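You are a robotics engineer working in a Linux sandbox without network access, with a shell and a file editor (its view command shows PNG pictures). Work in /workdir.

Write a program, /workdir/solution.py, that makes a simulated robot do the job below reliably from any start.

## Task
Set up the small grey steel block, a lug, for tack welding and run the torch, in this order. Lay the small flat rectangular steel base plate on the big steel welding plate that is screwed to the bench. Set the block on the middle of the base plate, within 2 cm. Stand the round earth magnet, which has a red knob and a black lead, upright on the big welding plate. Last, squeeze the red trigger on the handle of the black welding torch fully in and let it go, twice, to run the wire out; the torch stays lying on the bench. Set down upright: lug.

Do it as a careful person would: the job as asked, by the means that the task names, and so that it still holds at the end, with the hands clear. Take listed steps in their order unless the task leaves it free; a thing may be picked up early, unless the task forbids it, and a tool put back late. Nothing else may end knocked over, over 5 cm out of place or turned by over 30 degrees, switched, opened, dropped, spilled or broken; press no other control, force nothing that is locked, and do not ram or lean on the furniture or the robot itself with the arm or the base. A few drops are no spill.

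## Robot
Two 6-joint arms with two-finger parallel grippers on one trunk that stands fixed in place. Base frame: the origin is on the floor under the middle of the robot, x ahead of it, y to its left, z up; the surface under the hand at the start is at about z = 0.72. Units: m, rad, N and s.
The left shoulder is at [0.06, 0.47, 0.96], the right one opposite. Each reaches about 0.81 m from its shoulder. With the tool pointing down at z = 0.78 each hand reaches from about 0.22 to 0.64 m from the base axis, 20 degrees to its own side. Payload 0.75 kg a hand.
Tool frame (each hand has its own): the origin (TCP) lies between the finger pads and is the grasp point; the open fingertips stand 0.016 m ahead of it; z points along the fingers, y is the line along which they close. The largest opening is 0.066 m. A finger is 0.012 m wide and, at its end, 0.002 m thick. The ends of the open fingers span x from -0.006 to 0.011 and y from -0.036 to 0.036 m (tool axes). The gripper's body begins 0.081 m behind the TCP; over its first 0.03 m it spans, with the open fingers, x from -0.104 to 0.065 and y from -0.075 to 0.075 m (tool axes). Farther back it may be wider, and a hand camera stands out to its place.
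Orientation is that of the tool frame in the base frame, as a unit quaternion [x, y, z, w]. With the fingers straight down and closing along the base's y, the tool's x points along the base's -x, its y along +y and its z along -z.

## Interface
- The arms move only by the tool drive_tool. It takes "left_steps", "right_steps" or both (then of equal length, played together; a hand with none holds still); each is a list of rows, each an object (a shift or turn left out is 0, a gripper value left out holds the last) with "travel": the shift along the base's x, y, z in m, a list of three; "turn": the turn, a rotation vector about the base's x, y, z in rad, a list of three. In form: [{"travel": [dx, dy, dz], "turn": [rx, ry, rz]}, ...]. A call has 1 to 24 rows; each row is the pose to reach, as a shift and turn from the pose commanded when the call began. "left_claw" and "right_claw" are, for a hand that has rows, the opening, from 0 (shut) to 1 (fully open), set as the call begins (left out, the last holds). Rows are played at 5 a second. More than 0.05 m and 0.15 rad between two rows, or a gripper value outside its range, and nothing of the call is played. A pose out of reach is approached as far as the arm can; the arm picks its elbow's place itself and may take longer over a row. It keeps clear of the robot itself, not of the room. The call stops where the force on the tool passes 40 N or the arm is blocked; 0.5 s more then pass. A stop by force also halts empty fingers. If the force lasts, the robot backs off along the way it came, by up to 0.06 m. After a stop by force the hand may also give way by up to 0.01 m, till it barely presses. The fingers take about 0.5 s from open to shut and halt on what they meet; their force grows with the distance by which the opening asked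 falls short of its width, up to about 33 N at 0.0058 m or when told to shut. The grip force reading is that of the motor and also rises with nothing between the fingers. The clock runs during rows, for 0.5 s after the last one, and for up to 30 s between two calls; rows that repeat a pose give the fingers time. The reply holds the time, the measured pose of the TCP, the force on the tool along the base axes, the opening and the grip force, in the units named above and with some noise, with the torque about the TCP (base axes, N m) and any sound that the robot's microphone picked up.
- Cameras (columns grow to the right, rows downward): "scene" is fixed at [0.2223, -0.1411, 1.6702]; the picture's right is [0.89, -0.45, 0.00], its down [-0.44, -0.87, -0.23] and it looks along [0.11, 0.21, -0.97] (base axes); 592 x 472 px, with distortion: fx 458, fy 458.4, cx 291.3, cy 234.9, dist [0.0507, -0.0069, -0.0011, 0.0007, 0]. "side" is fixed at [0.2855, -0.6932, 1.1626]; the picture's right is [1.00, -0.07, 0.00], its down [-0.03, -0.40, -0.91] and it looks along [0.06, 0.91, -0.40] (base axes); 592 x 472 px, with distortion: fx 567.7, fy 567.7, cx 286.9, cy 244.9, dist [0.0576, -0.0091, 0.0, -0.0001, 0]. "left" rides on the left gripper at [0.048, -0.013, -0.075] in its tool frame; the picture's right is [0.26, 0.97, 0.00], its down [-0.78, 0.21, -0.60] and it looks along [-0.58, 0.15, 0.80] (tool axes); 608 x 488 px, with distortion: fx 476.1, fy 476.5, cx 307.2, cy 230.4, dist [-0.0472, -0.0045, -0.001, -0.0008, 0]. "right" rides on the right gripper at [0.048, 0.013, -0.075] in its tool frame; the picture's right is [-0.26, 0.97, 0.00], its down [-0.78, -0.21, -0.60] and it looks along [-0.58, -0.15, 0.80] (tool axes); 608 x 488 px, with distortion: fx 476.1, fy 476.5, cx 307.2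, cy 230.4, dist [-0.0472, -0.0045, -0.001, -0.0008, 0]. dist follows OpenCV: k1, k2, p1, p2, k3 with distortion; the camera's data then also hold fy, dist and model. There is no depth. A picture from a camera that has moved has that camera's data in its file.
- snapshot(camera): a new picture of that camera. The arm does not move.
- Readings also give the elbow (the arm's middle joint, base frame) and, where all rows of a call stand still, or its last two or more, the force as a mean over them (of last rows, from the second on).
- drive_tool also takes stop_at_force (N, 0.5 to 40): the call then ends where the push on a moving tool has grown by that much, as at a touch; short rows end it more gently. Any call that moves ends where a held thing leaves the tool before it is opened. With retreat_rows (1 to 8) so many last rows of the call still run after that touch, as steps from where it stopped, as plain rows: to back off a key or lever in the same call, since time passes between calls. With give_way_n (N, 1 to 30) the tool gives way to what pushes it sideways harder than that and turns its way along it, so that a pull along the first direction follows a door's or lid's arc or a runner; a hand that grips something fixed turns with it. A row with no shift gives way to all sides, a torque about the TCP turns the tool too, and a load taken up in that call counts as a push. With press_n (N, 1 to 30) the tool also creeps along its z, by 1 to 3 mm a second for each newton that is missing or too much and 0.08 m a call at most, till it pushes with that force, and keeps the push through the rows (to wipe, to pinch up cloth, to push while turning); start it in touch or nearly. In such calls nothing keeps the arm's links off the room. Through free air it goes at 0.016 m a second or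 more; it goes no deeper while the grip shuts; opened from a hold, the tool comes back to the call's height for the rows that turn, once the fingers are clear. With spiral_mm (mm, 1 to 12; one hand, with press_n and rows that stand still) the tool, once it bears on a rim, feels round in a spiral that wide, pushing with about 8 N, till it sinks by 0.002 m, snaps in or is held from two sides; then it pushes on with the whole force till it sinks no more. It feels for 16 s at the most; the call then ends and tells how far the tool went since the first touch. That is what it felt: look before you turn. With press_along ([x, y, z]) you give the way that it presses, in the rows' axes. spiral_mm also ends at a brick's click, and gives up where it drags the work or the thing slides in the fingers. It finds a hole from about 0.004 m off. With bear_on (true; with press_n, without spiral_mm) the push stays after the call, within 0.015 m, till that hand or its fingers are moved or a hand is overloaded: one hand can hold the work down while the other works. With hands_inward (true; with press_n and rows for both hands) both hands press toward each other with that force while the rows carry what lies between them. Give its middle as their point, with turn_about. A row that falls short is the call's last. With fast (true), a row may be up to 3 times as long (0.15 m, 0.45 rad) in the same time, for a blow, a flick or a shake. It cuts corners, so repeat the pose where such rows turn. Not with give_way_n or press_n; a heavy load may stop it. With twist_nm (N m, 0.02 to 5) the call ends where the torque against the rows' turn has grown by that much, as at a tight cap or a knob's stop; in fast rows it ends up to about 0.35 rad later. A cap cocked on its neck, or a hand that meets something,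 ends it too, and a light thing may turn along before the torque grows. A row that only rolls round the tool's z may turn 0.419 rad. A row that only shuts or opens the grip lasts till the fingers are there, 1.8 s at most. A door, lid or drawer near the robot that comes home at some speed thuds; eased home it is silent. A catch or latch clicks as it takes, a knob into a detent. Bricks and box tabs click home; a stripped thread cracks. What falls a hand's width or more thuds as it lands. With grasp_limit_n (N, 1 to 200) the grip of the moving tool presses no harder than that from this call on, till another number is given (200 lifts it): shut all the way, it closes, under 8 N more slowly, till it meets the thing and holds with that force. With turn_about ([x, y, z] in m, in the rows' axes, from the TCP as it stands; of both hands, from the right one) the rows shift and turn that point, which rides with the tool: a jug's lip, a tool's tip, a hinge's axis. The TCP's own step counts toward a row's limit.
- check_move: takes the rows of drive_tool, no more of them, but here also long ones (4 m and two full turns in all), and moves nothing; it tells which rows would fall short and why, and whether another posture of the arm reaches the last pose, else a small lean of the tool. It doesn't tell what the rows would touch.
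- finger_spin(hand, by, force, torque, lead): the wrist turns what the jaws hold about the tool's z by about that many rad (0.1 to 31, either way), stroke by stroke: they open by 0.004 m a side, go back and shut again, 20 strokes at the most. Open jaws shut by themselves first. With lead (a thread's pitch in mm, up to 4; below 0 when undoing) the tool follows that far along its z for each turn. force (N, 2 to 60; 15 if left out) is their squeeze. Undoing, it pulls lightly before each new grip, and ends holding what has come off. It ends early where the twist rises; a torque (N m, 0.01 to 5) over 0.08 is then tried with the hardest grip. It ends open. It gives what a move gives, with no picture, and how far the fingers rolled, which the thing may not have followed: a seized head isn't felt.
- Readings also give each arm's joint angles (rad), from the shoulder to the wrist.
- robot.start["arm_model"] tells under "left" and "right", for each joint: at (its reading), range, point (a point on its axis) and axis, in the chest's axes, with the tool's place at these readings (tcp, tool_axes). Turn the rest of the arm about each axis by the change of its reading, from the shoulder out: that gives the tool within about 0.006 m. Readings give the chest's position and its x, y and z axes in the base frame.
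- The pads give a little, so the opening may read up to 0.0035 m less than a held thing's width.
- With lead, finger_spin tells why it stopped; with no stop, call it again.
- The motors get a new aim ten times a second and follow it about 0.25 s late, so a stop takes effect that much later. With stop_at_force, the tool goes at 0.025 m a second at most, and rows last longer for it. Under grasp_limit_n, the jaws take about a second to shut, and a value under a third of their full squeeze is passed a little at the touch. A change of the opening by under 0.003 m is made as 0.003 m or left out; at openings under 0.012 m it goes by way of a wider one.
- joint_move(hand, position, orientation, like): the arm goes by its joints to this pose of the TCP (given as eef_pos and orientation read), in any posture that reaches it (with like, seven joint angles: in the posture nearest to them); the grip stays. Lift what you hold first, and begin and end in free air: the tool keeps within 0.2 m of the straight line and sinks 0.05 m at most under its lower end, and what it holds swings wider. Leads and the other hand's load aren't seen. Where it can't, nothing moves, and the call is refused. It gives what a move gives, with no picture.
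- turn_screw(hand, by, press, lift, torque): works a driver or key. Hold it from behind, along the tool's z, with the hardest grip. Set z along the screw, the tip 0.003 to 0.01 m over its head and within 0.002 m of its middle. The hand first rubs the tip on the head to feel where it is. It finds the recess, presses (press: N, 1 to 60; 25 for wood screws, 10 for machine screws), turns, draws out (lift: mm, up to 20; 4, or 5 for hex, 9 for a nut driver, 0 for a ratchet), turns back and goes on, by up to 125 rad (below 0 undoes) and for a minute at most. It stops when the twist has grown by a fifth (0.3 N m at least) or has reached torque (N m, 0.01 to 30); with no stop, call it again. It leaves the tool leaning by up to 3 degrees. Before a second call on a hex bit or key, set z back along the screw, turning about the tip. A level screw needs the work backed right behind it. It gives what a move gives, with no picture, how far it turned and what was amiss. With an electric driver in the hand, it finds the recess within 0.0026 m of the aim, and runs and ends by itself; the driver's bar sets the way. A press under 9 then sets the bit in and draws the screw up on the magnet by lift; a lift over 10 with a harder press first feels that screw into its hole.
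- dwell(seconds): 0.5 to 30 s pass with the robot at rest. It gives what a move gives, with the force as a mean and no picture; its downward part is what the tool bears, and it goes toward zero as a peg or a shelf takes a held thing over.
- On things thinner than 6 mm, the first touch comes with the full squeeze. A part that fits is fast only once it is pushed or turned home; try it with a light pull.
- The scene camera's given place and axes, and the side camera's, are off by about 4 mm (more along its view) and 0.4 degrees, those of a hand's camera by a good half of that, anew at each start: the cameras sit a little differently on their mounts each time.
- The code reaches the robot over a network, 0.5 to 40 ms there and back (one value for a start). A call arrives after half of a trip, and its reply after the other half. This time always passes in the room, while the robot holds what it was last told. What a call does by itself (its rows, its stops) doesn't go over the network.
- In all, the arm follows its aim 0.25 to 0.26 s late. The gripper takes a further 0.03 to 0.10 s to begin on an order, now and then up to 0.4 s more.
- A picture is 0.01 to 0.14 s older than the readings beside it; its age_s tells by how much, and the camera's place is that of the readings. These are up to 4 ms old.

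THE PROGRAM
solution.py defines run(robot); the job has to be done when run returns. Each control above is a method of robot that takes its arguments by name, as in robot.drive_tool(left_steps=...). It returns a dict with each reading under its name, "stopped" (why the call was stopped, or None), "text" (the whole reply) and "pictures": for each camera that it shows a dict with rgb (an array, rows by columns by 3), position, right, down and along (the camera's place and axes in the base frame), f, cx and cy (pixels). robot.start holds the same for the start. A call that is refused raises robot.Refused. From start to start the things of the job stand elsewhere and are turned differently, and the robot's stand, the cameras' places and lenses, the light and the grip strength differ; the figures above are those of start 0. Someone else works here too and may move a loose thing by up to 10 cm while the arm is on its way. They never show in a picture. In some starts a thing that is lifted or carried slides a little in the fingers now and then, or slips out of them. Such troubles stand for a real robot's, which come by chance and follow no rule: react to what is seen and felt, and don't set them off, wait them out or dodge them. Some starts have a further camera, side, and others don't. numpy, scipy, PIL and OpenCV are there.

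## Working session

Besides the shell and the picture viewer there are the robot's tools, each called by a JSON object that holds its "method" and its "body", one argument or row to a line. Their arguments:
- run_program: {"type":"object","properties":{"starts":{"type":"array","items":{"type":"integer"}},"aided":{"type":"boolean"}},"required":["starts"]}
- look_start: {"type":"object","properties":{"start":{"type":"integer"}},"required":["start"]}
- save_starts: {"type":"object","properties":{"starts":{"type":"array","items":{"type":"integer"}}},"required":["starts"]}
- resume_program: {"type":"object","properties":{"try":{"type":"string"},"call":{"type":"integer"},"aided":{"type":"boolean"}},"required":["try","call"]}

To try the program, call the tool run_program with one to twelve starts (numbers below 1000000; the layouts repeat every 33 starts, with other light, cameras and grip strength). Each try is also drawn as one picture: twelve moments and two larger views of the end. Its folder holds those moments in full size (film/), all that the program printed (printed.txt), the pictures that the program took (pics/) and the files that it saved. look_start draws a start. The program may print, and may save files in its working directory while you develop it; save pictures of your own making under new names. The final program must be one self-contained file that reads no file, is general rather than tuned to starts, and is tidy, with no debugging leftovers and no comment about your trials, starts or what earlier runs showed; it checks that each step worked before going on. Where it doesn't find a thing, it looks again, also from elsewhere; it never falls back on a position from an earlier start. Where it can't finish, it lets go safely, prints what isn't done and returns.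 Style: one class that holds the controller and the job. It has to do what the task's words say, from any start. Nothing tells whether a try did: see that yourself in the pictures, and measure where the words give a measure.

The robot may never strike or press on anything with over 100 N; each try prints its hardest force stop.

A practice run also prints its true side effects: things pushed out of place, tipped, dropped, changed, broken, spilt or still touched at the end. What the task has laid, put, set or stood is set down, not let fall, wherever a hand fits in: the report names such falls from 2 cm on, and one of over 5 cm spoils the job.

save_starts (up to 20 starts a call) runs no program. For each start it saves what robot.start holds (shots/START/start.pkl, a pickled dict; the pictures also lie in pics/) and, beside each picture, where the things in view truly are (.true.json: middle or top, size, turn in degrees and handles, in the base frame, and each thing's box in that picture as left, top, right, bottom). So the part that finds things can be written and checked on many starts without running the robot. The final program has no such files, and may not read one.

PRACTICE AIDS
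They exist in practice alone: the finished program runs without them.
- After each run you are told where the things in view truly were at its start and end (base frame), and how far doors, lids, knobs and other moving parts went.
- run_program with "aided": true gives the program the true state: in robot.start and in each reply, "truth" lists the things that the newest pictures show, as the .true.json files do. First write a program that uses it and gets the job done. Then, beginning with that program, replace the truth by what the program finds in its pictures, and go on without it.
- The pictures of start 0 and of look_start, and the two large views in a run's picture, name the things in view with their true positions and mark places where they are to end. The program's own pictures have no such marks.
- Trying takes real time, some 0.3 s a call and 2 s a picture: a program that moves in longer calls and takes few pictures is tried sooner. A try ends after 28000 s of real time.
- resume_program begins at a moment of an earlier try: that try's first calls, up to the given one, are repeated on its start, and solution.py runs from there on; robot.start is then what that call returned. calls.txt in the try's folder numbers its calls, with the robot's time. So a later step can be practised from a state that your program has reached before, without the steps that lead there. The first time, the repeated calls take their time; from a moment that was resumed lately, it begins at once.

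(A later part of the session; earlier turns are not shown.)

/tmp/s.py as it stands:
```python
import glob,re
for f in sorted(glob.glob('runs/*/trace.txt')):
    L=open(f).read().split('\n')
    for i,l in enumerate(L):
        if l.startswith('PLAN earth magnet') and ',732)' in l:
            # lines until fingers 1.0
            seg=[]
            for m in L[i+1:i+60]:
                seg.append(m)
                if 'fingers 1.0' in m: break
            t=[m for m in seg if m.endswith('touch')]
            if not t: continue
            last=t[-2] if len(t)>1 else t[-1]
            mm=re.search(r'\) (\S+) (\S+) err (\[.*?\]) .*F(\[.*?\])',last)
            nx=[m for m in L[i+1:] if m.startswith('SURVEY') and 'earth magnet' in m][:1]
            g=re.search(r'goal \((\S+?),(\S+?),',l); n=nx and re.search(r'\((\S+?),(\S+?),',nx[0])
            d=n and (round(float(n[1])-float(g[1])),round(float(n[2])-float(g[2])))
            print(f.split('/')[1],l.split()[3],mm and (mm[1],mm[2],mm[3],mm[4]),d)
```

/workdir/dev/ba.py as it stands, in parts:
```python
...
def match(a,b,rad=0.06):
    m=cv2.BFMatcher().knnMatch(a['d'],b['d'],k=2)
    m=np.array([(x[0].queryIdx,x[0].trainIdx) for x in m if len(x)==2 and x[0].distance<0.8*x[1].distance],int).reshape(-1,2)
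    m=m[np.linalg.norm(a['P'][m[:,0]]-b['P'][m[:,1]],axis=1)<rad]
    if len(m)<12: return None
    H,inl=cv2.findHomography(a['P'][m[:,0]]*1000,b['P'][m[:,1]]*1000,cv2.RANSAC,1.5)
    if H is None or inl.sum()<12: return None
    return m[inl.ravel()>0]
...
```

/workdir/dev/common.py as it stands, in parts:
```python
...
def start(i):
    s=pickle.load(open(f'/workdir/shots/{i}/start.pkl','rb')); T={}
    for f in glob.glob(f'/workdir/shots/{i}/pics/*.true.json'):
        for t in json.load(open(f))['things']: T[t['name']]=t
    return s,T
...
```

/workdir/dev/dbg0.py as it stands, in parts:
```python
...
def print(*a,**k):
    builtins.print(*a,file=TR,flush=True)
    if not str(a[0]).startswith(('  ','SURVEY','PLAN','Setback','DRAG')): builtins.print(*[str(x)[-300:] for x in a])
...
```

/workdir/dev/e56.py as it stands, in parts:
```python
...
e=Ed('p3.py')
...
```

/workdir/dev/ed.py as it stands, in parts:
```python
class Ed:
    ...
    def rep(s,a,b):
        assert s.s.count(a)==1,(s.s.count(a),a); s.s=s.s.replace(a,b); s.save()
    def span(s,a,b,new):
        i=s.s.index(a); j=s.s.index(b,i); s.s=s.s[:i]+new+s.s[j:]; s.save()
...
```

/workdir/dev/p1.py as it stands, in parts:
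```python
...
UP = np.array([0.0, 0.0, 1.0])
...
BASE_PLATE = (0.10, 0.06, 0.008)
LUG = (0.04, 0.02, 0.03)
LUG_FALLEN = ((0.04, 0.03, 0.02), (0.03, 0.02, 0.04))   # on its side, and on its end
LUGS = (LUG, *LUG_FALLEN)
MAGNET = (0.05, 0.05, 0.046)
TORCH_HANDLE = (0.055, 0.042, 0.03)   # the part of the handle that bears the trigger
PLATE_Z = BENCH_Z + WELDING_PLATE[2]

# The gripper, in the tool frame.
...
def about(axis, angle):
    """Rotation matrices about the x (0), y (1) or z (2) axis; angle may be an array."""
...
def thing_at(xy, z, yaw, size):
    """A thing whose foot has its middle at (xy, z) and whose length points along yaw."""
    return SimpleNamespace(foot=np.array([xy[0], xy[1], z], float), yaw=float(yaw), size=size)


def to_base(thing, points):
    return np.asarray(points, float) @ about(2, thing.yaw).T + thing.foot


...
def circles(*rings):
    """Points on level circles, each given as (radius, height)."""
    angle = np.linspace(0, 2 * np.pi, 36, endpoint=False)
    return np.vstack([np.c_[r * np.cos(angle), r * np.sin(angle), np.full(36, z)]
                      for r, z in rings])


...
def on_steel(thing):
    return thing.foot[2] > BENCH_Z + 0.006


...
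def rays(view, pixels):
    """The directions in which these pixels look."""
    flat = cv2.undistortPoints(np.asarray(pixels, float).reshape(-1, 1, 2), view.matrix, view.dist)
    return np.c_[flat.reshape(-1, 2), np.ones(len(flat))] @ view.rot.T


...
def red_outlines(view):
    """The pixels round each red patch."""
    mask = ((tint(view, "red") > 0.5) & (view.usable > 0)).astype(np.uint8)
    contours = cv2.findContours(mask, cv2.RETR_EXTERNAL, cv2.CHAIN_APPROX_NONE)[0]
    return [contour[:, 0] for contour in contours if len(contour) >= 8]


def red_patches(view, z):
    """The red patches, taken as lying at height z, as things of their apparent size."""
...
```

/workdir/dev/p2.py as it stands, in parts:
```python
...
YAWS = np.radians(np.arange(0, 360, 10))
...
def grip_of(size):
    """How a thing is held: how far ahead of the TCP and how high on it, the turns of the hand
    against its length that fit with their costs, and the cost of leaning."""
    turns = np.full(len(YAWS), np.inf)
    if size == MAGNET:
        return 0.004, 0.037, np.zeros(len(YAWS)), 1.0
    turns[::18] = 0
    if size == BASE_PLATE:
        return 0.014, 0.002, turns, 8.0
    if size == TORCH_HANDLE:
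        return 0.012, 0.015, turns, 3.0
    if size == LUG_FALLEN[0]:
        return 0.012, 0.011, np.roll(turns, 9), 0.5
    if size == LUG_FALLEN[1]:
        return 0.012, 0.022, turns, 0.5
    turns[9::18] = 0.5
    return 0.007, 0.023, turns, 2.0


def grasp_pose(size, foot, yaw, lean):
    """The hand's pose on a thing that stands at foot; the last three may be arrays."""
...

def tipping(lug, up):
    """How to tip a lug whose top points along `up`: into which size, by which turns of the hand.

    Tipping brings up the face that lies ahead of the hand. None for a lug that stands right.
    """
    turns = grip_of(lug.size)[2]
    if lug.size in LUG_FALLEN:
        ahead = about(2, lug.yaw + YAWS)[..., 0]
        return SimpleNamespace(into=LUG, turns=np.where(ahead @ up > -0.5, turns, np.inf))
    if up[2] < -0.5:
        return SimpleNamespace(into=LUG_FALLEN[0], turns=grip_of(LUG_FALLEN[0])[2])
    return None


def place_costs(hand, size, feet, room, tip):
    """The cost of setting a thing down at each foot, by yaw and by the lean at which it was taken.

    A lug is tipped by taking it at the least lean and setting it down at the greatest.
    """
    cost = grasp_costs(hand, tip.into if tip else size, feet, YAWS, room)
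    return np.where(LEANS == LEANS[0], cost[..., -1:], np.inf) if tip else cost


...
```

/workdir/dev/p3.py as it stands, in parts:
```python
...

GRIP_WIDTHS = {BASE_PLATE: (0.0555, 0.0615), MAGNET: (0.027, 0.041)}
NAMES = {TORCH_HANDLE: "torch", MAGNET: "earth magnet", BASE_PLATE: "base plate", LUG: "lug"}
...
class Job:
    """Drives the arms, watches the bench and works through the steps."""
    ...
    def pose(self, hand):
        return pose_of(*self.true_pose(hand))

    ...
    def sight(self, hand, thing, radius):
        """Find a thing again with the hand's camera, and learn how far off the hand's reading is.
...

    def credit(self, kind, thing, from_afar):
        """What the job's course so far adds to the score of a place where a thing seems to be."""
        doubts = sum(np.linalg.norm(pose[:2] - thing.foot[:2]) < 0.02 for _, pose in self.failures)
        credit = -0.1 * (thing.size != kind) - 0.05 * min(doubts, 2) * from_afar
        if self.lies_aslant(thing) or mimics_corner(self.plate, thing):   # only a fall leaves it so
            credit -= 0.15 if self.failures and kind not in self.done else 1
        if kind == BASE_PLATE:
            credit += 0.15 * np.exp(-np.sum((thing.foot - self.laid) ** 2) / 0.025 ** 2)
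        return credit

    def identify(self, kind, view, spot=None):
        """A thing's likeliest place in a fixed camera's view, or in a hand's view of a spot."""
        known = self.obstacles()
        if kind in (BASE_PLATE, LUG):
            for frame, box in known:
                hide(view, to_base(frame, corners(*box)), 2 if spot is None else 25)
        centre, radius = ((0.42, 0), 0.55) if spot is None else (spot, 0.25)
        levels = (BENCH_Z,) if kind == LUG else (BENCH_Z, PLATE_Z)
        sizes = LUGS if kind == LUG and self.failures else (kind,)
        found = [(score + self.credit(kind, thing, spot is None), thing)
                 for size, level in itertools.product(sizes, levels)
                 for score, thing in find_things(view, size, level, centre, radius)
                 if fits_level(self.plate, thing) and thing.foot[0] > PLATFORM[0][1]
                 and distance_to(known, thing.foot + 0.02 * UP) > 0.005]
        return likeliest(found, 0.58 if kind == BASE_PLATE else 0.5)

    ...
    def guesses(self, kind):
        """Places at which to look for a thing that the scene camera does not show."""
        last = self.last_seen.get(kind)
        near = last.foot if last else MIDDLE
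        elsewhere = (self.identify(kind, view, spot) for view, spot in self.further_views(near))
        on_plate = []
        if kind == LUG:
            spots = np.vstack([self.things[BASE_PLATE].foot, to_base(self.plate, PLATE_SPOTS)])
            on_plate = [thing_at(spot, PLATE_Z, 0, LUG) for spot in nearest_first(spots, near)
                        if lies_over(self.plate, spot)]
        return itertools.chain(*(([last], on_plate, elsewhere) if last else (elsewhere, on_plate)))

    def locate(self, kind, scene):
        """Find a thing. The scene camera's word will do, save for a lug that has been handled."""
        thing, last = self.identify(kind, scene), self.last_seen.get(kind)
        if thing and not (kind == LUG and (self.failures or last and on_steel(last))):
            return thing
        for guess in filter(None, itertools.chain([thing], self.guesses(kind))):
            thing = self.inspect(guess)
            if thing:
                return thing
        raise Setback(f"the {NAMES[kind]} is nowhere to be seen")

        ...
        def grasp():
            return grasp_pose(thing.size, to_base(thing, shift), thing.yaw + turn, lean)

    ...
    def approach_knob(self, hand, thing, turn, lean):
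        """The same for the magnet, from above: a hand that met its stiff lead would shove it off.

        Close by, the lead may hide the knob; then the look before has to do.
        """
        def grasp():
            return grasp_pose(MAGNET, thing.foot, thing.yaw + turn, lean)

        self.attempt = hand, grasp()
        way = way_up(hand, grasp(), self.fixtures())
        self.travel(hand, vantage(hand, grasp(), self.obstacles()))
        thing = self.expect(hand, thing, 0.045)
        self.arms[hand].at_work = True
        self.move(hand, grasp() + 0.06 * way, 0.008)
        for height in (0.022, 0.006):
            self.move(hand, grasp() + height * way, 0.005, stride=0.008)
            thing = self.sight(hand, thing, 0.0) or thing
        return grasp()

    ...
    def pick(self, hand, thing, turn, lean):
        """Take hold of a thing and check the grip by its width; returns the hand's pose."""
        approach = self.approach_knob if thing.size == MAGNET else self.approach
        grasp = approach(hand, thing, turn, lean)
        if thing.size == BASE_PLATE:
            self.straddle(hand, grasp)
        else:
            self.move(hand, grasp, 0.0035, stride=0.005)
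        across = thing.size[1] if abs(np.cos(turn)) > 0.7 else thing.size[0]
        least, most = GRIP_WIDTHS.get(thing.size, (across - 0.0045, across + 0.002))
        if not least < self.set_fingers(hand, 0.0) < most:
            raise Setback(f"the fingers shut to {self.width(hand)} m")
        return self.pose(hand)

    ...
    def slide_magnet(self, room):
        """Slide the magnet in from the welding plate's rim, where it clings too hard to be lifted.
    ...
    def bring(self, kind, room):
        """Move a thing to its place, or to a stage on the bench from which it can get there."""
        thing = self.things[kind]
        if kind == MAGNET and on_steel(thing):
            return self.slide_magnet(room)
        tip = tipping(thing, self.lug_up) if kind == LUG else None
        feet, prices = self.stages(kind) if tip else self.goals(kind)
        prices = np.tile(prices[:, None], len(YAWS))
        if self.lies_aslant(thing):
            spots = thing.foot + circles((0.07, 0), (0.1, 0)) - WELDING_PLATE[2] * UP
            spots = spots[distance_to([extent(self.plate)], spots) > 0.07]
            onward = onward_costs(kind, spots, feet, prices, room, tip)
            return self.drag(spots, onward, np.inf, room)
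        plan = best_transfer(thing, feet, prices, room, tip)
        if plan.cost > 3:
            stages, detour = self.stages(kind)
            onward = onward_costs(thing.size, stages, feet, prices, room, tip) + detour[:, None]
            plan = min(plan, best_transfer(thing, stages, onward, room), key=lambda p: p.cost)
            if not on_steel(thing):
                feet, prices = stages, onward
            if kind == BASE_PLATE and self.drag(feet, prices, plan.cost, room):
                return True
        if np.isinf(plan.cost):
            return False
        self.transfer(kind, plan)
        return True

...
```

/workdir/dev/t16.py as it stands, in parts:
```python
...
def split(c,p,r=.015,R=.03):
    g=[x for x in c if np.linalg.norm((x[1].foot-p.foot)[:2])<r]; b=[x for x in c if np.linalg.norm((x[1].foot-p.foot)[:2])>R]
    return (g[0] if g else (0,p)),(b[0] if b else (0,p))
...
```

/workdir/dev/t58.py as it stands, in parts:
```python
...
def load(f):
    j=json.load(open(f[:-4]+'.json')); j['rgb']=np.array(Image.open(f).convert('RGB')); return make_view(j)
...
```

```bash
cd /workdir/dev; cat p1b.py
```

```text
def likeliest(found, least):
    """Of pairs (score, thing), the thing with the best score; None if that is too low."""
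    score, thing = max(found, key=lambda pair: pair[0], default=(0, None))
    return thing if score > least else None


def find_welding_plate(view):
    """The welding plate, with its y pointing away from the robot; None if it is not seen."""
    like = thing_at((0.55, 0), BENCH_Z, 0, WELDING_PLATE)
    turns = np.radians(np.arange(0, 180, 3))
    plate = likeliest(find_rectangles(view, like, 0.6, 0.006, turns), 0.5)
    if plate is not None:
        spread = (0.02, 0.02, 0.005, 0.003, 0.003, 0.1)
        plate = fit_thing(view, plate, plate.foot, spread, (6, 4, 2.5))[0]
        plate.yaw += np.pi * (to_local(plate, np.zeros(3))[1] > 0)
    return plate


def find_things(view, size, level, centre, radius):
    """Where things of this size seem to stand at this level, as (score up to 1, thing)."""
    if size == MAGNET:
        return [(1.15 - np.linalg.norm(np.subtract(patch.size[:2], (0.035, 0.032))) / 0.04,
                 thing_at(patch.foot, level, 0, size))
                for patch in red_patches(view, level + 0.038)]
    if size != TORCH_HANDLE:
        step, turn = (0.003, 7.5) if size == BASE_PLATE else (0.002, 15)
        return find_rectangles(view, thing_at(centre, level, 0, size), radius, step,
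                               np.radians(np.arange(0, 180, turn)))
    found, teal = [], tint(view, "teal")
    for patch, flip in itertools.product(red_patches(view, level + 0.018), (0, np.pi)):
        torch = thing_at(patch.foot, level, patch.yaw + flip, size)
        torch.foot = to_base(torch, [0, 0.018, 0])
        label = to_base(torch, corners((-0.012, 0, 0.012), (0.001, 0.005, 0.009), (0.03,)))
        labelled = min(sample(teal, project(view, label[None])).mean() / 0.12, 1)
        misfit = np.linalg.norm(np.subtract(patch.size[:2], (0.05, 0.008))) / 0.06
        found.append((0.2 + labelled - misfit, torch))
    return found


def search_near(view, thing, radius):
    """The likely places of a thing within a radius of where it was; a lug may have toppled."""
    size = thing.size
    if size in (MAGNET, TORCH_HANDLE):
        middle = to_base(thing, [0, 0, 0.038] if size == MAGNET else [0, -0.016, 0.02])
        found = []
        for pixels in red_outlines(view):
            ray = rays(view, cv2.minAreaRect(pixels)[0])[0]
            foot = thing.foot + view.pos + ray * (ray @ (middle - view.pos)) / (ray @ ray) - middle
            if np.linalg.norm(foot - thing.foot) < radius:
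                found.append((cv2.contourArea(pixels), thing_at(foot, foot[2], thing.yaw, size)))
        return [likeliest(found, 0)]
    sizes, swing = ((BASE_PLATE,), 16) if size == BASE_PLATE else (LUGS, 88)
    turns = thing.yaw + np.radians(np.arange(-swing, swing + 1, 4))
    found = [pair for other in sizes for pair in find_rectangles(
        view, thing_at(thing.foot, thing.foot[2], 0, other), radius, 0.001, turns)]
    if shows_by_lines(thing):
        return [box for _, box in sorted(found, key=lambda pair: -pair[0])[:10]]
    return [likeliest([(score - 0.15 * (box.size != size), box) for score, box in found],
                      0.42 if on_steel(thing) else 0.25)]


def closer_look(view, thing, pivot, radius):
    """The thing as a hand's camera shows it, with the camera's tilt and rise; None if absent."""
    by_lines = shows_by_lines(thing)
    radius = max(radius, 0.012 * by_lines, 0.025 * (thing.size == MAGNET))
    spread = (0.01, 0.01, 0.006, 0.03, 0.03, 0.001 if thing.size == MAGNET else 0.1)
    fits = []
    for guess in filter(None, search_near(view, thing, radius) if radius else [thing]):
        seen, turn, rise, share = fit_thing(view, guess, pivot, spread,
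                                            (10, 5, 3) if by_lines else (24, 12, 6, 3))
        rise -= seen.foot[2] - thing.foot[2]
        seen.foot[2] = thing.foot[2]
        fits.append((share - 0.05 * (seen.size != thing.size), (seen, turn, rise)))
    return likeliest(fits, 0.47)


def mottling(view, lug):
    """The faint pattern of rust on the lug's upper face, whatever the shadows, as a unit vector."""
    grid = corners(np.linspace(-0.4, 0.4, 64), np.linspace(-0.32, 0.32, 26), (1,)) * lug.size
    light = np.log(sample(view.rgb, project(view, to_base(lug, grid).reshape(64, 26, 3))) + 6)
    pattern = cv2.GaussianBlur(light[..., 2] - light[..., 0], (0, 0), 3.0).ravel()
    return (pattern - pattern.mean()) / (pattern.std() * np.sqrt(len(pattern)) + 1e-9)
```

```bash
cd /workdir/dev; mkdir -p old12; cp p1.py p1b.py p2.py p3.py old12/; cat > m1.py <<'E'
import pickle,sys,numpy as np,cv2
exec(open('p1.py').read()+open('p1b.py').read())
L=pickle.load(open('../runs/065_start280/log.pkl','rb'))
S=[e for e in L if e.get('thing') is not None and e['thing'].size==MAGNET]
print([(e['n'],e['cam'],e['radius']) for e in S])
ims=[e['view'].rgb for e in S if e['n']>217][:12]
ims=[cv2.resize(i,(400,320)) for i in ims]
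while len(ims)%4: ims.append(0*ims[0])
cv2.imwrite('v.png',np.vstack([np.hstack(ims[i:i+4]) for i in range(0,len(ims),4)])[...,::-1])
E
python m1.py; python - <<'E'
import re,glob
sc=[]
for f in glob.glob('/workdir/runs/*/trace.txt'):
    for l in open(f):
        m=re.match(r'SURVEY #(\d+) earth magnet  \((.*?)\) \S+ (\S+)/',l)
        if m: sc.append((float(m.group(3)),f.split('/')[3],m.group(1),m.group(2)))
sc.sort(); print(len(sc)); 
import numpy as np
print(np.percentile([s[0] for s in sc if '280' not in s[1]],[0,1,2,5,10,25,50,75]))
print([s for s in sc if '280' not in s[1]][:30])
print([s[0] for s in sc if '065_start280' in s[1]])
E
```

```text
[(149, 'right', 0.045), (154, 'right', 0.0), (157, 'right', 0.0), (185, 'right', 0.045), (190, 'right', 0.0), (193, 'right', 0.0), (227, 'left', 0.045), (241, 'left', 0.045), (257, 'left', 0.045), (272, 'left', 0.045), (288, 'left', 0.045), (304, 'left', 0.045), (319, 'left', 0.045), (335, 'left', 0.045), (356, 'left', 0.045), (372, 'left', 0.045), (387, 'left', 0.045), (403, 'left', 0.045)]
892
[0.6  0.74 0.77 0.81 0.82 0.87 0.93 0.97]
[(0.6, '045_start235', '30', '512.7,2.2,732'), (0.65, '044_start235', '3', '506.5,5.1,732'), (0.65, '045_start235', '3', '506.5,5.1,732'), (0.66, '044_start235', '106', '516.4,11.9,732'), (0.68, '012_start6', '275', '572.1,-6.4,720'), (0.72, '029_start35', '187', '451.5,53.4,720'), (0.72, '029_start53', '114', '458.8,59.2,720'), (0.74, '012_start6', '190', '571.1,-12.5,720'), (0.74, '012_start6', '246', '574.6,-10.0,720'), (0.74, '012_start6', '300', '563.0,-4.9,720'), (0.74, '022_start55', '124', '460.1,60.8,732'), (0.74, '024_start53', '38', '396.2,23.7,720'), (0.75, '012_start6', '220', '564.5,-14.6,720'), (0.76, '012_start6', '109', '572.2,-7.4,720'), (0.76, '024_start14', '72', '508.5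,169.6,732'), (0.76, '045_start235', '78', '552.6,36.2,732'), (0.77, '022_start14', '370', '502.5,122.2,732'), (0.77, '032_start46', '102', '536.5,2.0,720'), (0.77, '032_start46', '137', '467.9,103.8,732'), (0.77, '032_start46', '159', '467.9,103.8,732'), (0.77, '065_start412', '177', '490.6,17.6,720'), (0.78, '014_start6', '90', '575.9,-5.7,720'), (0.78, '022_start55', '147', '461.0,61.2,732'), (0.78, '022_start58', '146', '509.1,61.7,732'), (0.78, '029_start53', '184', '574.9,204.1,732'), (0.78, '032_start48', '127', '566.6,-37.6,720'), (0.79, '012_start6', '176', '571.1,-12.5,720'), (0.79, '021_start14', '194', '596.7,-55.5,720'), (0.79, '022_start14', '350', '503.5,122.3,732'), (0.79, '024_start14', '89', '508.3,170.6,732')]
[0.51, 0.51, 0.51, 0.51, 0.51, 0.51, 0.55, 0.55, 0.55, 0.55, 0.56, 0.65, 0.89, 0.89, 0.9, 0.9, 0.9, 0.91, 0.91, 0.91]
```

View /workdir/dev/v.png

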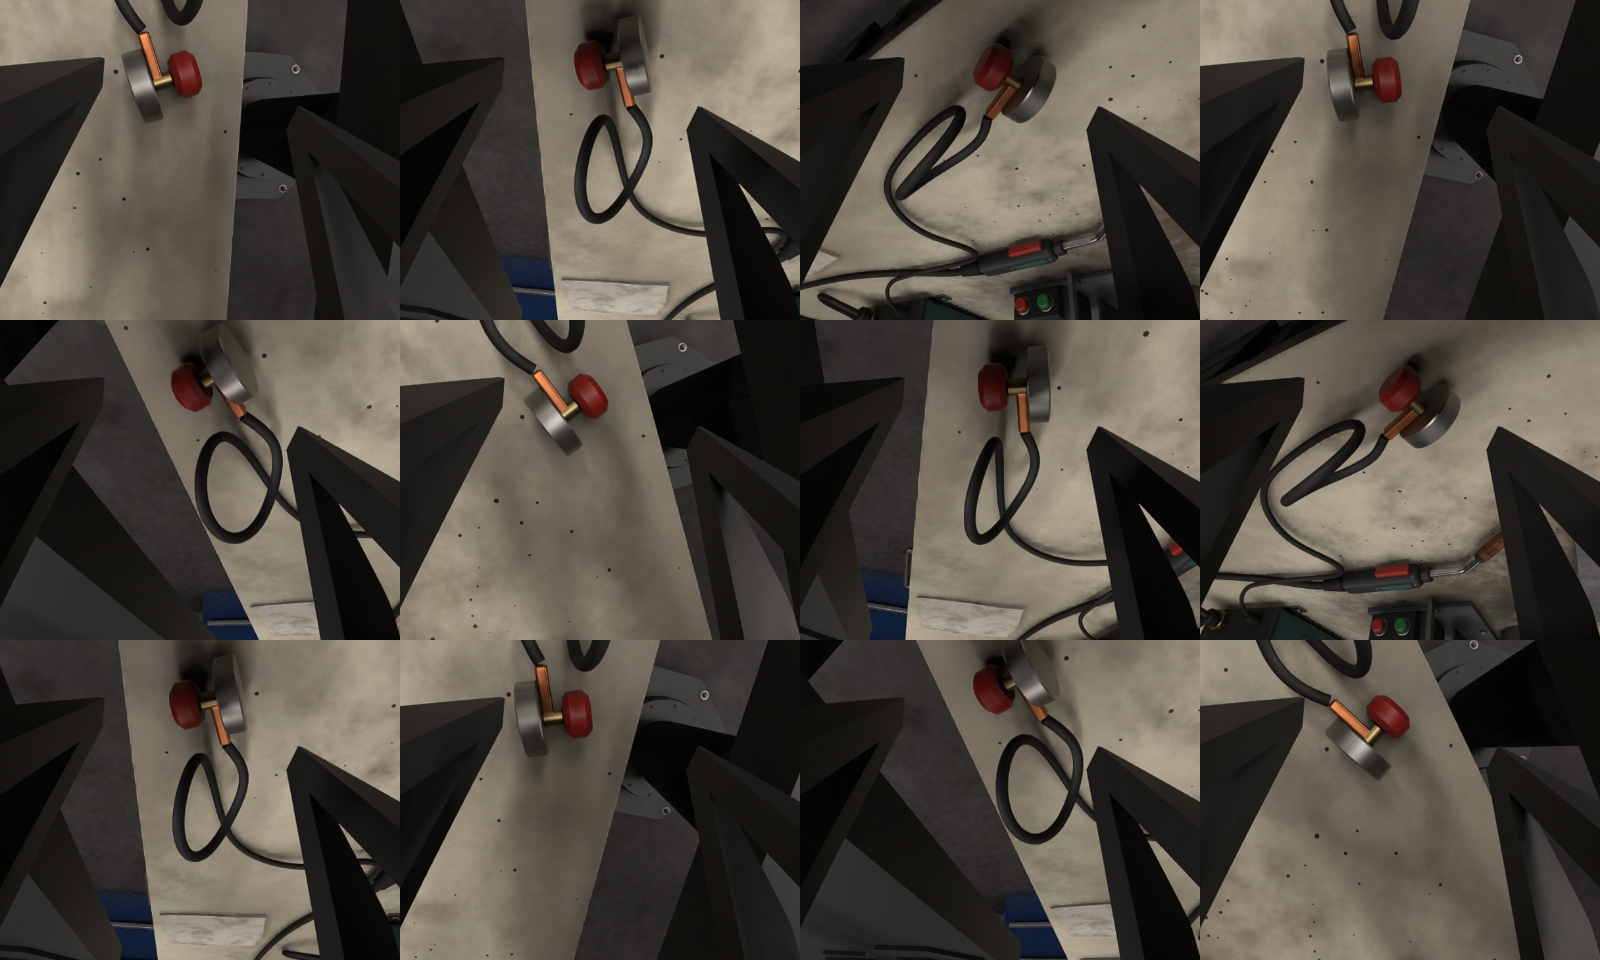

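```bash
cd /workdir/dev; cat ed.py; python - <<'E'
from ed import Ed
e=Ed('p1.py')
e.rep('''MAGNET = (0.05, 0.05, 0.046)
''','''MAGNET = (0.05, 0.05, 0.046)
MAGNET_FALLEN = (0.074, 0.05, 0.05)   # on its rim; its foot is under the knob, which lies ahead
MAGNETS = (MAGNET, MAGNET_FALLEN)
''')
e.rep('''    if size == MAGNET:
        return [("red", circles((0.016, 0.032), (0.016, 0.042), (0.012, 0.046)))]
''','''    if size in MAGNETS:
        knob = circles((0.012, 0.028), (0.016, 0.032), (0.016, 0.042), (0.012, 0.046))
        if size == MAGNET:
            return [("red", knob)]
        return [(colour, points[:, ::-1] + [-0.037, 0, 0.025])
                for colour, points in (("red", knob), ("any", circles((0.025, 0), (0.025, 0.014))))]
''')
E
git diff --stat 2>/dev/null; diff p1.py old12/p1.py
```

```text
class Ed:
    def __init__(s,f): s.f=f; s.s=open(f).read()
    def rep(s,a,b):
        assert s.s.count(a)==1,(s.s.count(a),a); s.s=s.s.replace(a,b); s.save()
    def span(s,a,b,new):
        i=s.s.index(a); j=s.s.index(b,i); s.s=s.s[:i]+new+s.s[j:]; s.save()
    def save(s): open(s.f,'w').write(s.s)
25,26d24
< MAGNET_FALLEN = (0.074, 0.05, 0.05)   # on its rim; its foot is under the knob, which lies ahead
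< MAGNETS = (MAGNET, MAGNET_FALLEN)
122,127c120,121
<     if size in MAGNETS:
<         knob = circles((0.012, 0.028), (0.016, 0.032), (0.016, 0.042), (0.012, 0.046))
<         if size == MAGNET:
<             return [("red", knob)]
<         return [(colour, points[:, ::-1] + [-0.037, 0, 0.025])
<                 for colour, points in (("red", knob), ("any", circles((0.025, 0), (0.025, 0.014))))]
---
>     if size == MAGNET:
>         return [("red", circles((0.016, 0.032), (0.016, 0.042), (0.012, 0.046)))]
```

```bash
cd /workdir/dev; python - <<'E'
from ed import Ed
e=Ed('p1b.py')
e.span('def search_near(view, thing, radius):','    sizes, swing = ((BASE','''def search_red(view, thing, radius):
    """The likely poses of the torch or the magnet, by the largest red patch near where it was."""
    middles = {MAGNET: (0, 0, 0.038), MAGNET_FALLEN: (0, 0, 0.025), TORCH_HANDLE: (0, -0.016, 0.02)}
    middle, poses = to_base(thing, middles[thing.size]), [(thing.yaw, thing.size)]
    if thing.size in MAGNETS and radius > 0.05:
        poses = [(0, MAGNET)] + [(yaw, MAGNET_FALLEN) for yaw in np.arange(16) * np.pi / 8]
    for pixels in sorted(red_outlines(view), key=cv2.contourArea, reverse=True):
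        ray = rays(view, cv2.minAreaRect(pixels)[0])[0]
        spot = view.pos + ray * (ray @ (middle - view.pos)) / (ray @ ray)
        if np.linalg.norm(spot - middle) < radius:
            feet = [spot - about(2, yaw) @ middles[size] for yaw, size in poses]
            return [thing_at(foot, foot[2], *pose) for foot, pose in zip(feet, poses)]
    return []


def search_near(view, thing, radius):
    """The likely poses of a thing within a radius of where it was; it may have toppled."""
    size = thing.size
    if size in (*MAGNETS, TORCH_HANDLE):
        return search_red(view, thing, radius)
''')
e.rep('''0.025 * (thing.size == MAGNET))
    spread = (0.01, 0.01, 0.006, 0.03, 0.03, 0.001 if thing.size == MAGNET else 0.1)
    fits = []
    for guess in filter(None, search_near(view, thing, radius) if radius else [thing]):
''','''0.025 * (thing.size in MAGNETS))
    fits = []
    for guess in filter(None, search_near(view, thing, radius) if radius else [thing]):
        spread = (0.01, 0.01, 0.006, 0.03, 0.03, 0.001 if guess.size == MAGNET else 0.1)
''')
E
cat > m2.py <<'E'
import pickle,sys,glob,numpy as np,cv2,time
from multiprocessing import Pool
def load(d):
    g={}; exec(open(d+'p1.py').read()+open(d+'p1b.py').read(),g); return g
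N=load(''); O=load('old12/')
def one(f):
    try: L=pickle.load(open(f,'rb'))
    except Exception: return []
    out=[]
    for e in L:
        t=e.get('thing')
        if t is None or t.size!=N['MAGNET'] or e.get('pose') is None or not hasattr(e['view'],'matrix'): continue
        v=e['view']; v.rgb=v.rgb.astype(np.float32); piv=e['pose'][0]
        res=[]
        for G in (O,N):
            rec=[]; ff=G.setdefault('_ft',G['fit_thing'])
            def ft(*a,ff=ff,rec=rec):
                r=ff(*a); rec.append(r); return r
            G['fit_thing']=ft
            r=G['closer_look'](v,t,piv,0.07 if (G is N and e['radius']>0) else e['radius']); res.append((r,rec))
        (ro,reco),(rn,recn)=res
        fl=[x for x in recn if x[0].size!=N['MAGNET']]; up=[x for x in recn if x[0].size==N['MAGNET']]
        fl.sort(key=lambda x:-x[3])
        other=[x for x in fl if abs(N['wrap'](x[0].yaw-fl[0][0].yaw))>0.5]
        out.append((f.split('/')[2],e['n'],e['radius'],reco[0][3] if reco else 0,up[0][3] if up else 0,fl[0][3] if fl else 0,other[0][3] if other else 0,np.degrees(fl[0][0].yaw)%360 if fl else 0,
            np.linalg.norm(ro[0].foot-rn[0].foot)*1000 if ro and rn else -1, fl[0][0].foot[:2]*1000 if fl else None, rn[2]*1000 if rn else 0))
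    return out
if __name__=='__main__':
    fs=sorted(glob.glob('../runs/0[2-6]*/log.pkl'))
    with Pool(4) as p: R=sum(p.map(one,fs,1),[])
    pickle.dump(R,open('m2.pkl','wb'))
    np.set_printoptions(precision=2,suppress=True)
    F=[r for r in R if r[0]=='065_start280' and r[1]>217]; U=[r for r in R if r not in F] if 0 else [r for r in R if not(r[0]=='065_start280' and r[1]>217)]
    for r in F: print(r[1],np.array(r[3:8]),r[9],round(r[10],1))
    A=np.array([r[2:9] for r in U]); print(len(U))
    far=A[:,0]>0
    for nm,m in (('far',far),('near',~far)):
        print(nm,m.sum(),'old',np.percentile(A[m,1],[0,1,5,25,50]),'new',np.percentile(A[m,2],[0,1,5,25,50]),'fallen',np.percentile(A[m,3],[50,90,99,100]),'shift',np.percentile(A[m,6],[50,90,99,100]), (A[m,1]<.47).sum(),(A[m,2]<.47).sum())
    for r in U:
        if r[2]>0 and r[5]>r[4]-0.15: print(r[:3],np.array(r[3:8]))
E
nproc; time python m2.py
```

```text
2
227 [  0.19   0.19   0.79   0.46 199.88] [279.72 -68.02] 2.7
241 [  0.29   0.29   0.59   0.46 198.54] [282.32 -65.75] 2.2
257 [  0.22   0.22   0.75   0.53 199.84] [282.57 -67.98] 2.5
272 [  0.14   0.14   0.9    0.62 200.24] [275.97 -64.93] 0.5
288 [  0.21   0.21   0.83   0.47 199.86] [281.66 -65.05] 2.3
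304 [  0.28   0.28   0.71   0.43 199.82] [276.42 -68.16] 3.2
319 [  0.25   0.25   0.51   0.5  200.17] [279.96 -65.67] 0
335 [  0.19   0.19   0.61   0.45 198.34] [286.01 -61.86] 0.3
356 [  0.26   0.26   0.58   0.43 198.43] [280.75 -64.28] 1.6
372 [  0.11   0.11   0.8    0.58 200.23] [280.88 -65.  ] 1.1
387 [  0.24   0.24   0.7    0.49 200.4 ] [282.48 -61.52] 3.5
403 [  0.16   0.16   0.69   0.49 199.93] [275.22 -65.05] 1.2
433
far 153 old [0.42 0.59 0.75 0.94 1.  ] new [0.36 0.59 0.72 0.9  0.98] fallen [0.52 0.61 0.66 0.69] shift [0.   1.24 2.34 3.06] 1 1
near 280 old [0.19 0.36 0.69 0.91 0.99] new [0.21 0.34 0.69 0.86 0.94] fallen [0. 0. 0. 0.] shift [0.05 0.24 0.78 7.43] 4 5
('022_start53', 88, 0.045) [  0.42   0.36   0.53   0.49 162.17]
('032_start47', 192, 0.045) [  0.7    0.7    0.59   0.56 157.48]
('032_start47', 268, 0.045) [  0.58   0.58   0.53   0.48 137.78]
('038_start113', 156, 0.045) [  0.73   0.73   0.58   0.55 171.56]
('038_start14', 170, 0.045) [  0.61   0.61   0.55   0.48 150.51]
real	2m25.355s
user	3m52.437s
sys	0m35.745s
```

```bash
cd /workdir/dev; python - <<'E'
from ed import Ed
e=Ed('p1.py')
e.span('    if size in MAGNETS:\n        knob','    if size == TORCH_HANDLE:\n        return [("red", corners','''    if size == MAGNET:
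        return [("red", circles((0.016, 0.032), (0.016, 0.042), (0.012, 0.046)))]
    if size == MAGNET_FALLEN:
        knob = circles((0.012, -0.009), (0.016, -0.005), (0.016, 0.005), (0.012, 0.009))
        disc = circles((0.025, -0.037), (0.025, -0.023))
        return [("red", knob[:, ::-1] + 0.025 * UP), ("any", disc[:, ::-1] + 0.025 * UP)]
''')
e=Ed('p1b.py')
e.rep('radius > 0.05:','radius > 0.04:')
e.rep('''    if size == MAGNET:
        return [(1.15 - np.linalg.norm(np.subtract(patch.size[:2], (0.035, 0.032))) / 0.04,
                 thing_at(patch.foot, level, 0, size))
                for patch in red_patches(view, level + 0.038)]
''','''    if size in MAGNETS:
        height, shape = (0.038, (0.035, 0.032)) if size == MAGNET else (0.025, (0.035, 0.021))
        return [(1.15 - np.linalg.norm(np.subtract(patch.size[:2], shape)) / 0.04,
                 thing_at(patch.foot, level, 0, size))
                for patch in red_patches(view, level + height)]
''')
e=Ed('p2.py')
e.rep('''    if size == TORCH_HANDLE:
        return 0.012, 0.015, turns, 3.0
''','''    if size == TORCH_HANDLE:
        return 0.012, 0.015, turns, 3.0
    if size == MAGNET_FALLEN:
        return 0.004, 0.025, turns, 0.5
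''')
e.span('def tipping(lug, up):','def place_costs','''def tipping(thing, lug_up):
    """How to tip a thing on its way to standing right: into which size, by which turns of the hand.

    Tipping brings up the face that lies ahead of the hand. None for a thing that stands right.
    """
    turns = grip_of(thing.size)[2]
    if thing.size == MAGNET_FALLEN:
        return SimpleNamespace(into=MAGNET, turns=np.where(YAWS == 0, turns, np.inf))
    if thing.size in LUG_FALLEN:
        ahead = about(2, thing.yaw + YAWS)[..., 0]
        return SimpleNamespace(into=LUG, turns=np.where(ahead @ lug_up > -0.5, turns, np.inf))
    if thing.size == LUG and lug_up[2] < -0.5:
        return SimpleNamespace(into=LUG_FALLEN[0], turns=grip_of(LUG_FALLEN[0])[2])
    return None


''')
e.rep('A lug is tipped by taking it','A thing is tipped by taking it')
e=Ed('p3.py')
e.rep('GRIP_WIDTHS = {BASE_PLATE: (0.0555, 0.0615), MAGNET: (0.027, 0.041)}','GRIP_WIDTHS = {BASE_PLATE: (0.0555, 0.0615), MAGNET: (0.027, 0.041), MAGNET_FALLEN: (0.027, 0.041)}')
e.rep('''    def credit(self, kind, thing, from_afar):
        """What the job's course so far adds to the score of a place where a thing seems to be."""
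        doubts = sum(np.linalg.norm(pose[:2] - thing.foot[:2]) < 0.02 for _, pose in self.failures)
        credit = -0.1 * (thing.size != kind) - 0.05 * min(doubts, 2) * from_afar
''','''    def doubts(self, thing):
        """How many attempts have failed at the place where a thing seems to be."""
        return sum(np.linalg.norm(pose[:2] - thing.foot[:2]) < 0.02 for _, pose in self.failures)

    def credit(self, kind, thing, from_afar):
        """What the job's course so far adds to the score of a place where a thing seems to be."""
        credit = -0.1 * (thing.size != kind) - 0.05 * min(self.doubts(thing), 2) * from_afar
''')
e.rep('sizes = LUGS if kind == LUG and self.failures else (kind,)','sizes = {LUG: LUGS, MAGNET: MAGNETS}.get(kind, (kind,)) if self.failures else (kind,)')
e.rep('''        """Find a thing. The scene camera's word will do, save for a lug that has been handled."""
        thing, last = self.identify(kind, scene), self.last_seen.get(kind)
        if thing and not (kind == LUG and (self.failures or last and on_steel(last))):
            return thing
''','''        """Find a thing. The scene camera's word will do, save for one that may have toppled."""
        thing, last = self.identify(kind, scene), self.last_seen.get(kind)
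        unsure = {LUG: self.failures or last and on_steel(last),
                  MAGNET: thing and (thing.size != kind or self.doubts(thing))}
        if thing and not unsure.get(kind):
            return thing
''')
e.rep('return grasp_pose(MAGNET, thing.foot, thing.yaw + turn, lean)','return grasp_pose(thing.size, thing.foot, thing.yaw + turn, lean)')
e.rep('''            thing = self.sight(hand, thing, 0.0) or thing
        return grasp()''','''            thing = self.sight(hand, thing, 0.0) or thing
        return grasp()''')
e.rep('approach = self.approach_knob if thing.size == MAGNET else self.approach','approach = self.approach_knob if thing.size in MAGNETS else self.approach')
e.rep('''        if kind == MAGNET and on_steel(thing):
            return self.slide_magnet(room)
        tip = tipping(thing, self.lug_up) if kind == LUG else None
''','''        if thing.size == MAGNET and on_steel(thing):
            return self.slide_magnet(room)
        tip = tipping(thing, self.lug_up)
''')
e.rep('''        if kind == LUG:
            off_middle = np.linalg.norm((thing.foot - self.things[BASE_PLATE].foot)[:2])
            upright = tipping(thing, self.lug_up) is None
            return upright and on_steel(thing) and off_middle < 0.012 + slack
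''','''        if tipping(thing, self.lug_up):
            return False
        if kind == LUG:
            off_middle = np.linalg.norm((thing.foot - self.things[BASE_PLATE].foot)[:2])
            return on_steel(thing) and off_middle < 0.012 + slack
''')
E
cat dbgc.py; cat dbgt.py | head -30; cat p1.py p1b.py p2.py p3.py > /tmp/s.py; python -m pyflakes /tmp/s.py 2>/dev/null; awk 'length>100' /tmp/s.py
```

```text
_init=Job.__init__
def init(s,r):
    _init(s,r); s.things={LUG:thing_at(LUGAT,.74,0,LUG)}
Job.__init__=init
class Film(Dbg):
    def drive(self,hand,stops,**k):
        try: super().drive(hand,stops,**k)
        finally:
            if self.arms[hand].carrying is not None: self.shot()
    def shot(self):
        self.robot.snapshot(camera='side' if 'side' in self.robot.start['pictures'] or 1 else 'scene'); t=self.robot.T.get('earth magnet'); print('  shot',self.robot.n,t and (t['centre'],t['yaw']))
    def set_fingers(self,*a):
        w=super().set_fingers(*a); self.shot(); return w
Dbg=Film


def run(robot):
    J=Dbg(Spy(robot)); J.torch_home=thing_at((.520,-.1587),BENCH_Z,np.radians(269.8),TORCH_HANDLE)
    try: J.work()
    except Exception: print(traceback.format_exc())
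    pickle.dump(LOG,open('log.pkl','wb'))
```

```bash
cd /workdir/dev; cat > x2.py <<'E'
_init=Job.__init__
def init(s,r):
    _init(s,r); s.things={LUG:thing_at(LUGAT,.74,LUGYAW,LUG)}
Job.__init__=init
class Film(Dbg):
    def drive(self,hand,stops,**k):
        try: super().drive(hand,stops,**k)
        finally:
            if self.arms[hand].carrying is not None and not k.get('touching'): self.shot()
    def shot(self):
        self.robot.snapshot(camera='side' if 'side' in self.robot.start['pictures'] or SIDE else 'scene'); t=self.robot.T.get('earth magnet'); print('  shot',self.robot.n,t and (t['centre'],t['yaw'],t['tilt']))
    def set_fingers(self,*a,**k):
        w=super().set_fingers(*a,**k); self.shot(); return w
Dbg=Film
E
(cat p1.py p1b.py p2.py p3.py dbg0.py x2.py; echo 'ROUNDS=8; LUGAT=(.598,.34); LUGYAW=1.9; SIDE=True') > ../solution.py
```

```text
(no output)
```

{"method": "resume_program", "body": {
  "try": "065_start280",
  "call": 216,
  "aided": true
}}

```text
start 280: the program ran to its end; ended at 1382 s after 197 calls; force stops 0; side effects: earth magnet tipped; picture: runs/068_start280/film.png
truly, at the start (base frame, m): steel base plate middle [0.286, 0.053, 0.724], turned -85.0 degrees; welding plate top [0.65, 0.24, 0.732], turned -90.0 degrees; steel lug middle [0.427, 0.246, 0.735], turned 153.0 degrees; steel base plate top top [0.286, 0.053, 0.728], turned -85.0 degrees; earth magnet middle [0.624, -0.145, 0.743], turned -90.0 degrees; torch trigger middle [0.544, -0.206, 0.735], slid to -0.0 (shut 0.0, open 0.005); welding torch middle [0.535, -0.186, 0.735], turned -90.0 degrees; pliers middle [0.652, 0.477, 0.728], turned 5.0 degrees; bench grinder start button middle [0.672, -0.249, 0.765], slid to -0.0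 (shut 0.0, open 0.005)
truly, at the end (base frame, m): steel base plate middle [0.59, 0.341, 0.736], turned -40.0 degrees; welding plate top [0.65, 0.24, 0.732], turned -90.0 degrees; steel lug middle [0.598, 0.34, 0.755], turned 109.0 degrees; steel base plate top top [0.59, 0.341, 0.74], turned -40.0 degrees; earth magnet middle [0.411, -0.17, 0.743], turned -150.0 degrees; torch trigger middle [0.544, -0.207, 0.735], slid to -0.0 (shut 0.0, open 0.005)
truly, parts that move: torch trigger slides from 0 (shut) to 5 (open) mm: -0 at the start, -0 to -0 on the way, -0 at the end; bench grinder start button slides from 0 (shut) to 5 (open) mm: -0 at the start, -0 to -0 on the way, -0 at the end; drive wheel turns from 0 (shut) to 360 (open) degrees: 0 at the start, 0 to 0 on the way, 0 at the end; bench grinder stop button slides from 0 (shut) to 5 (open) mm: -0 at the start, -0 to -0 on the way, -0 at the end; welder power switch turns from 0 (shut) to 90 (open) degrees: 90 at the start, 90 to 90 on the way, 90 at the end
Not done: standing the earth magnet on the welding plate; squeezing the torch's trigger twice.
real 741 calls 194 clock 1382.1
```

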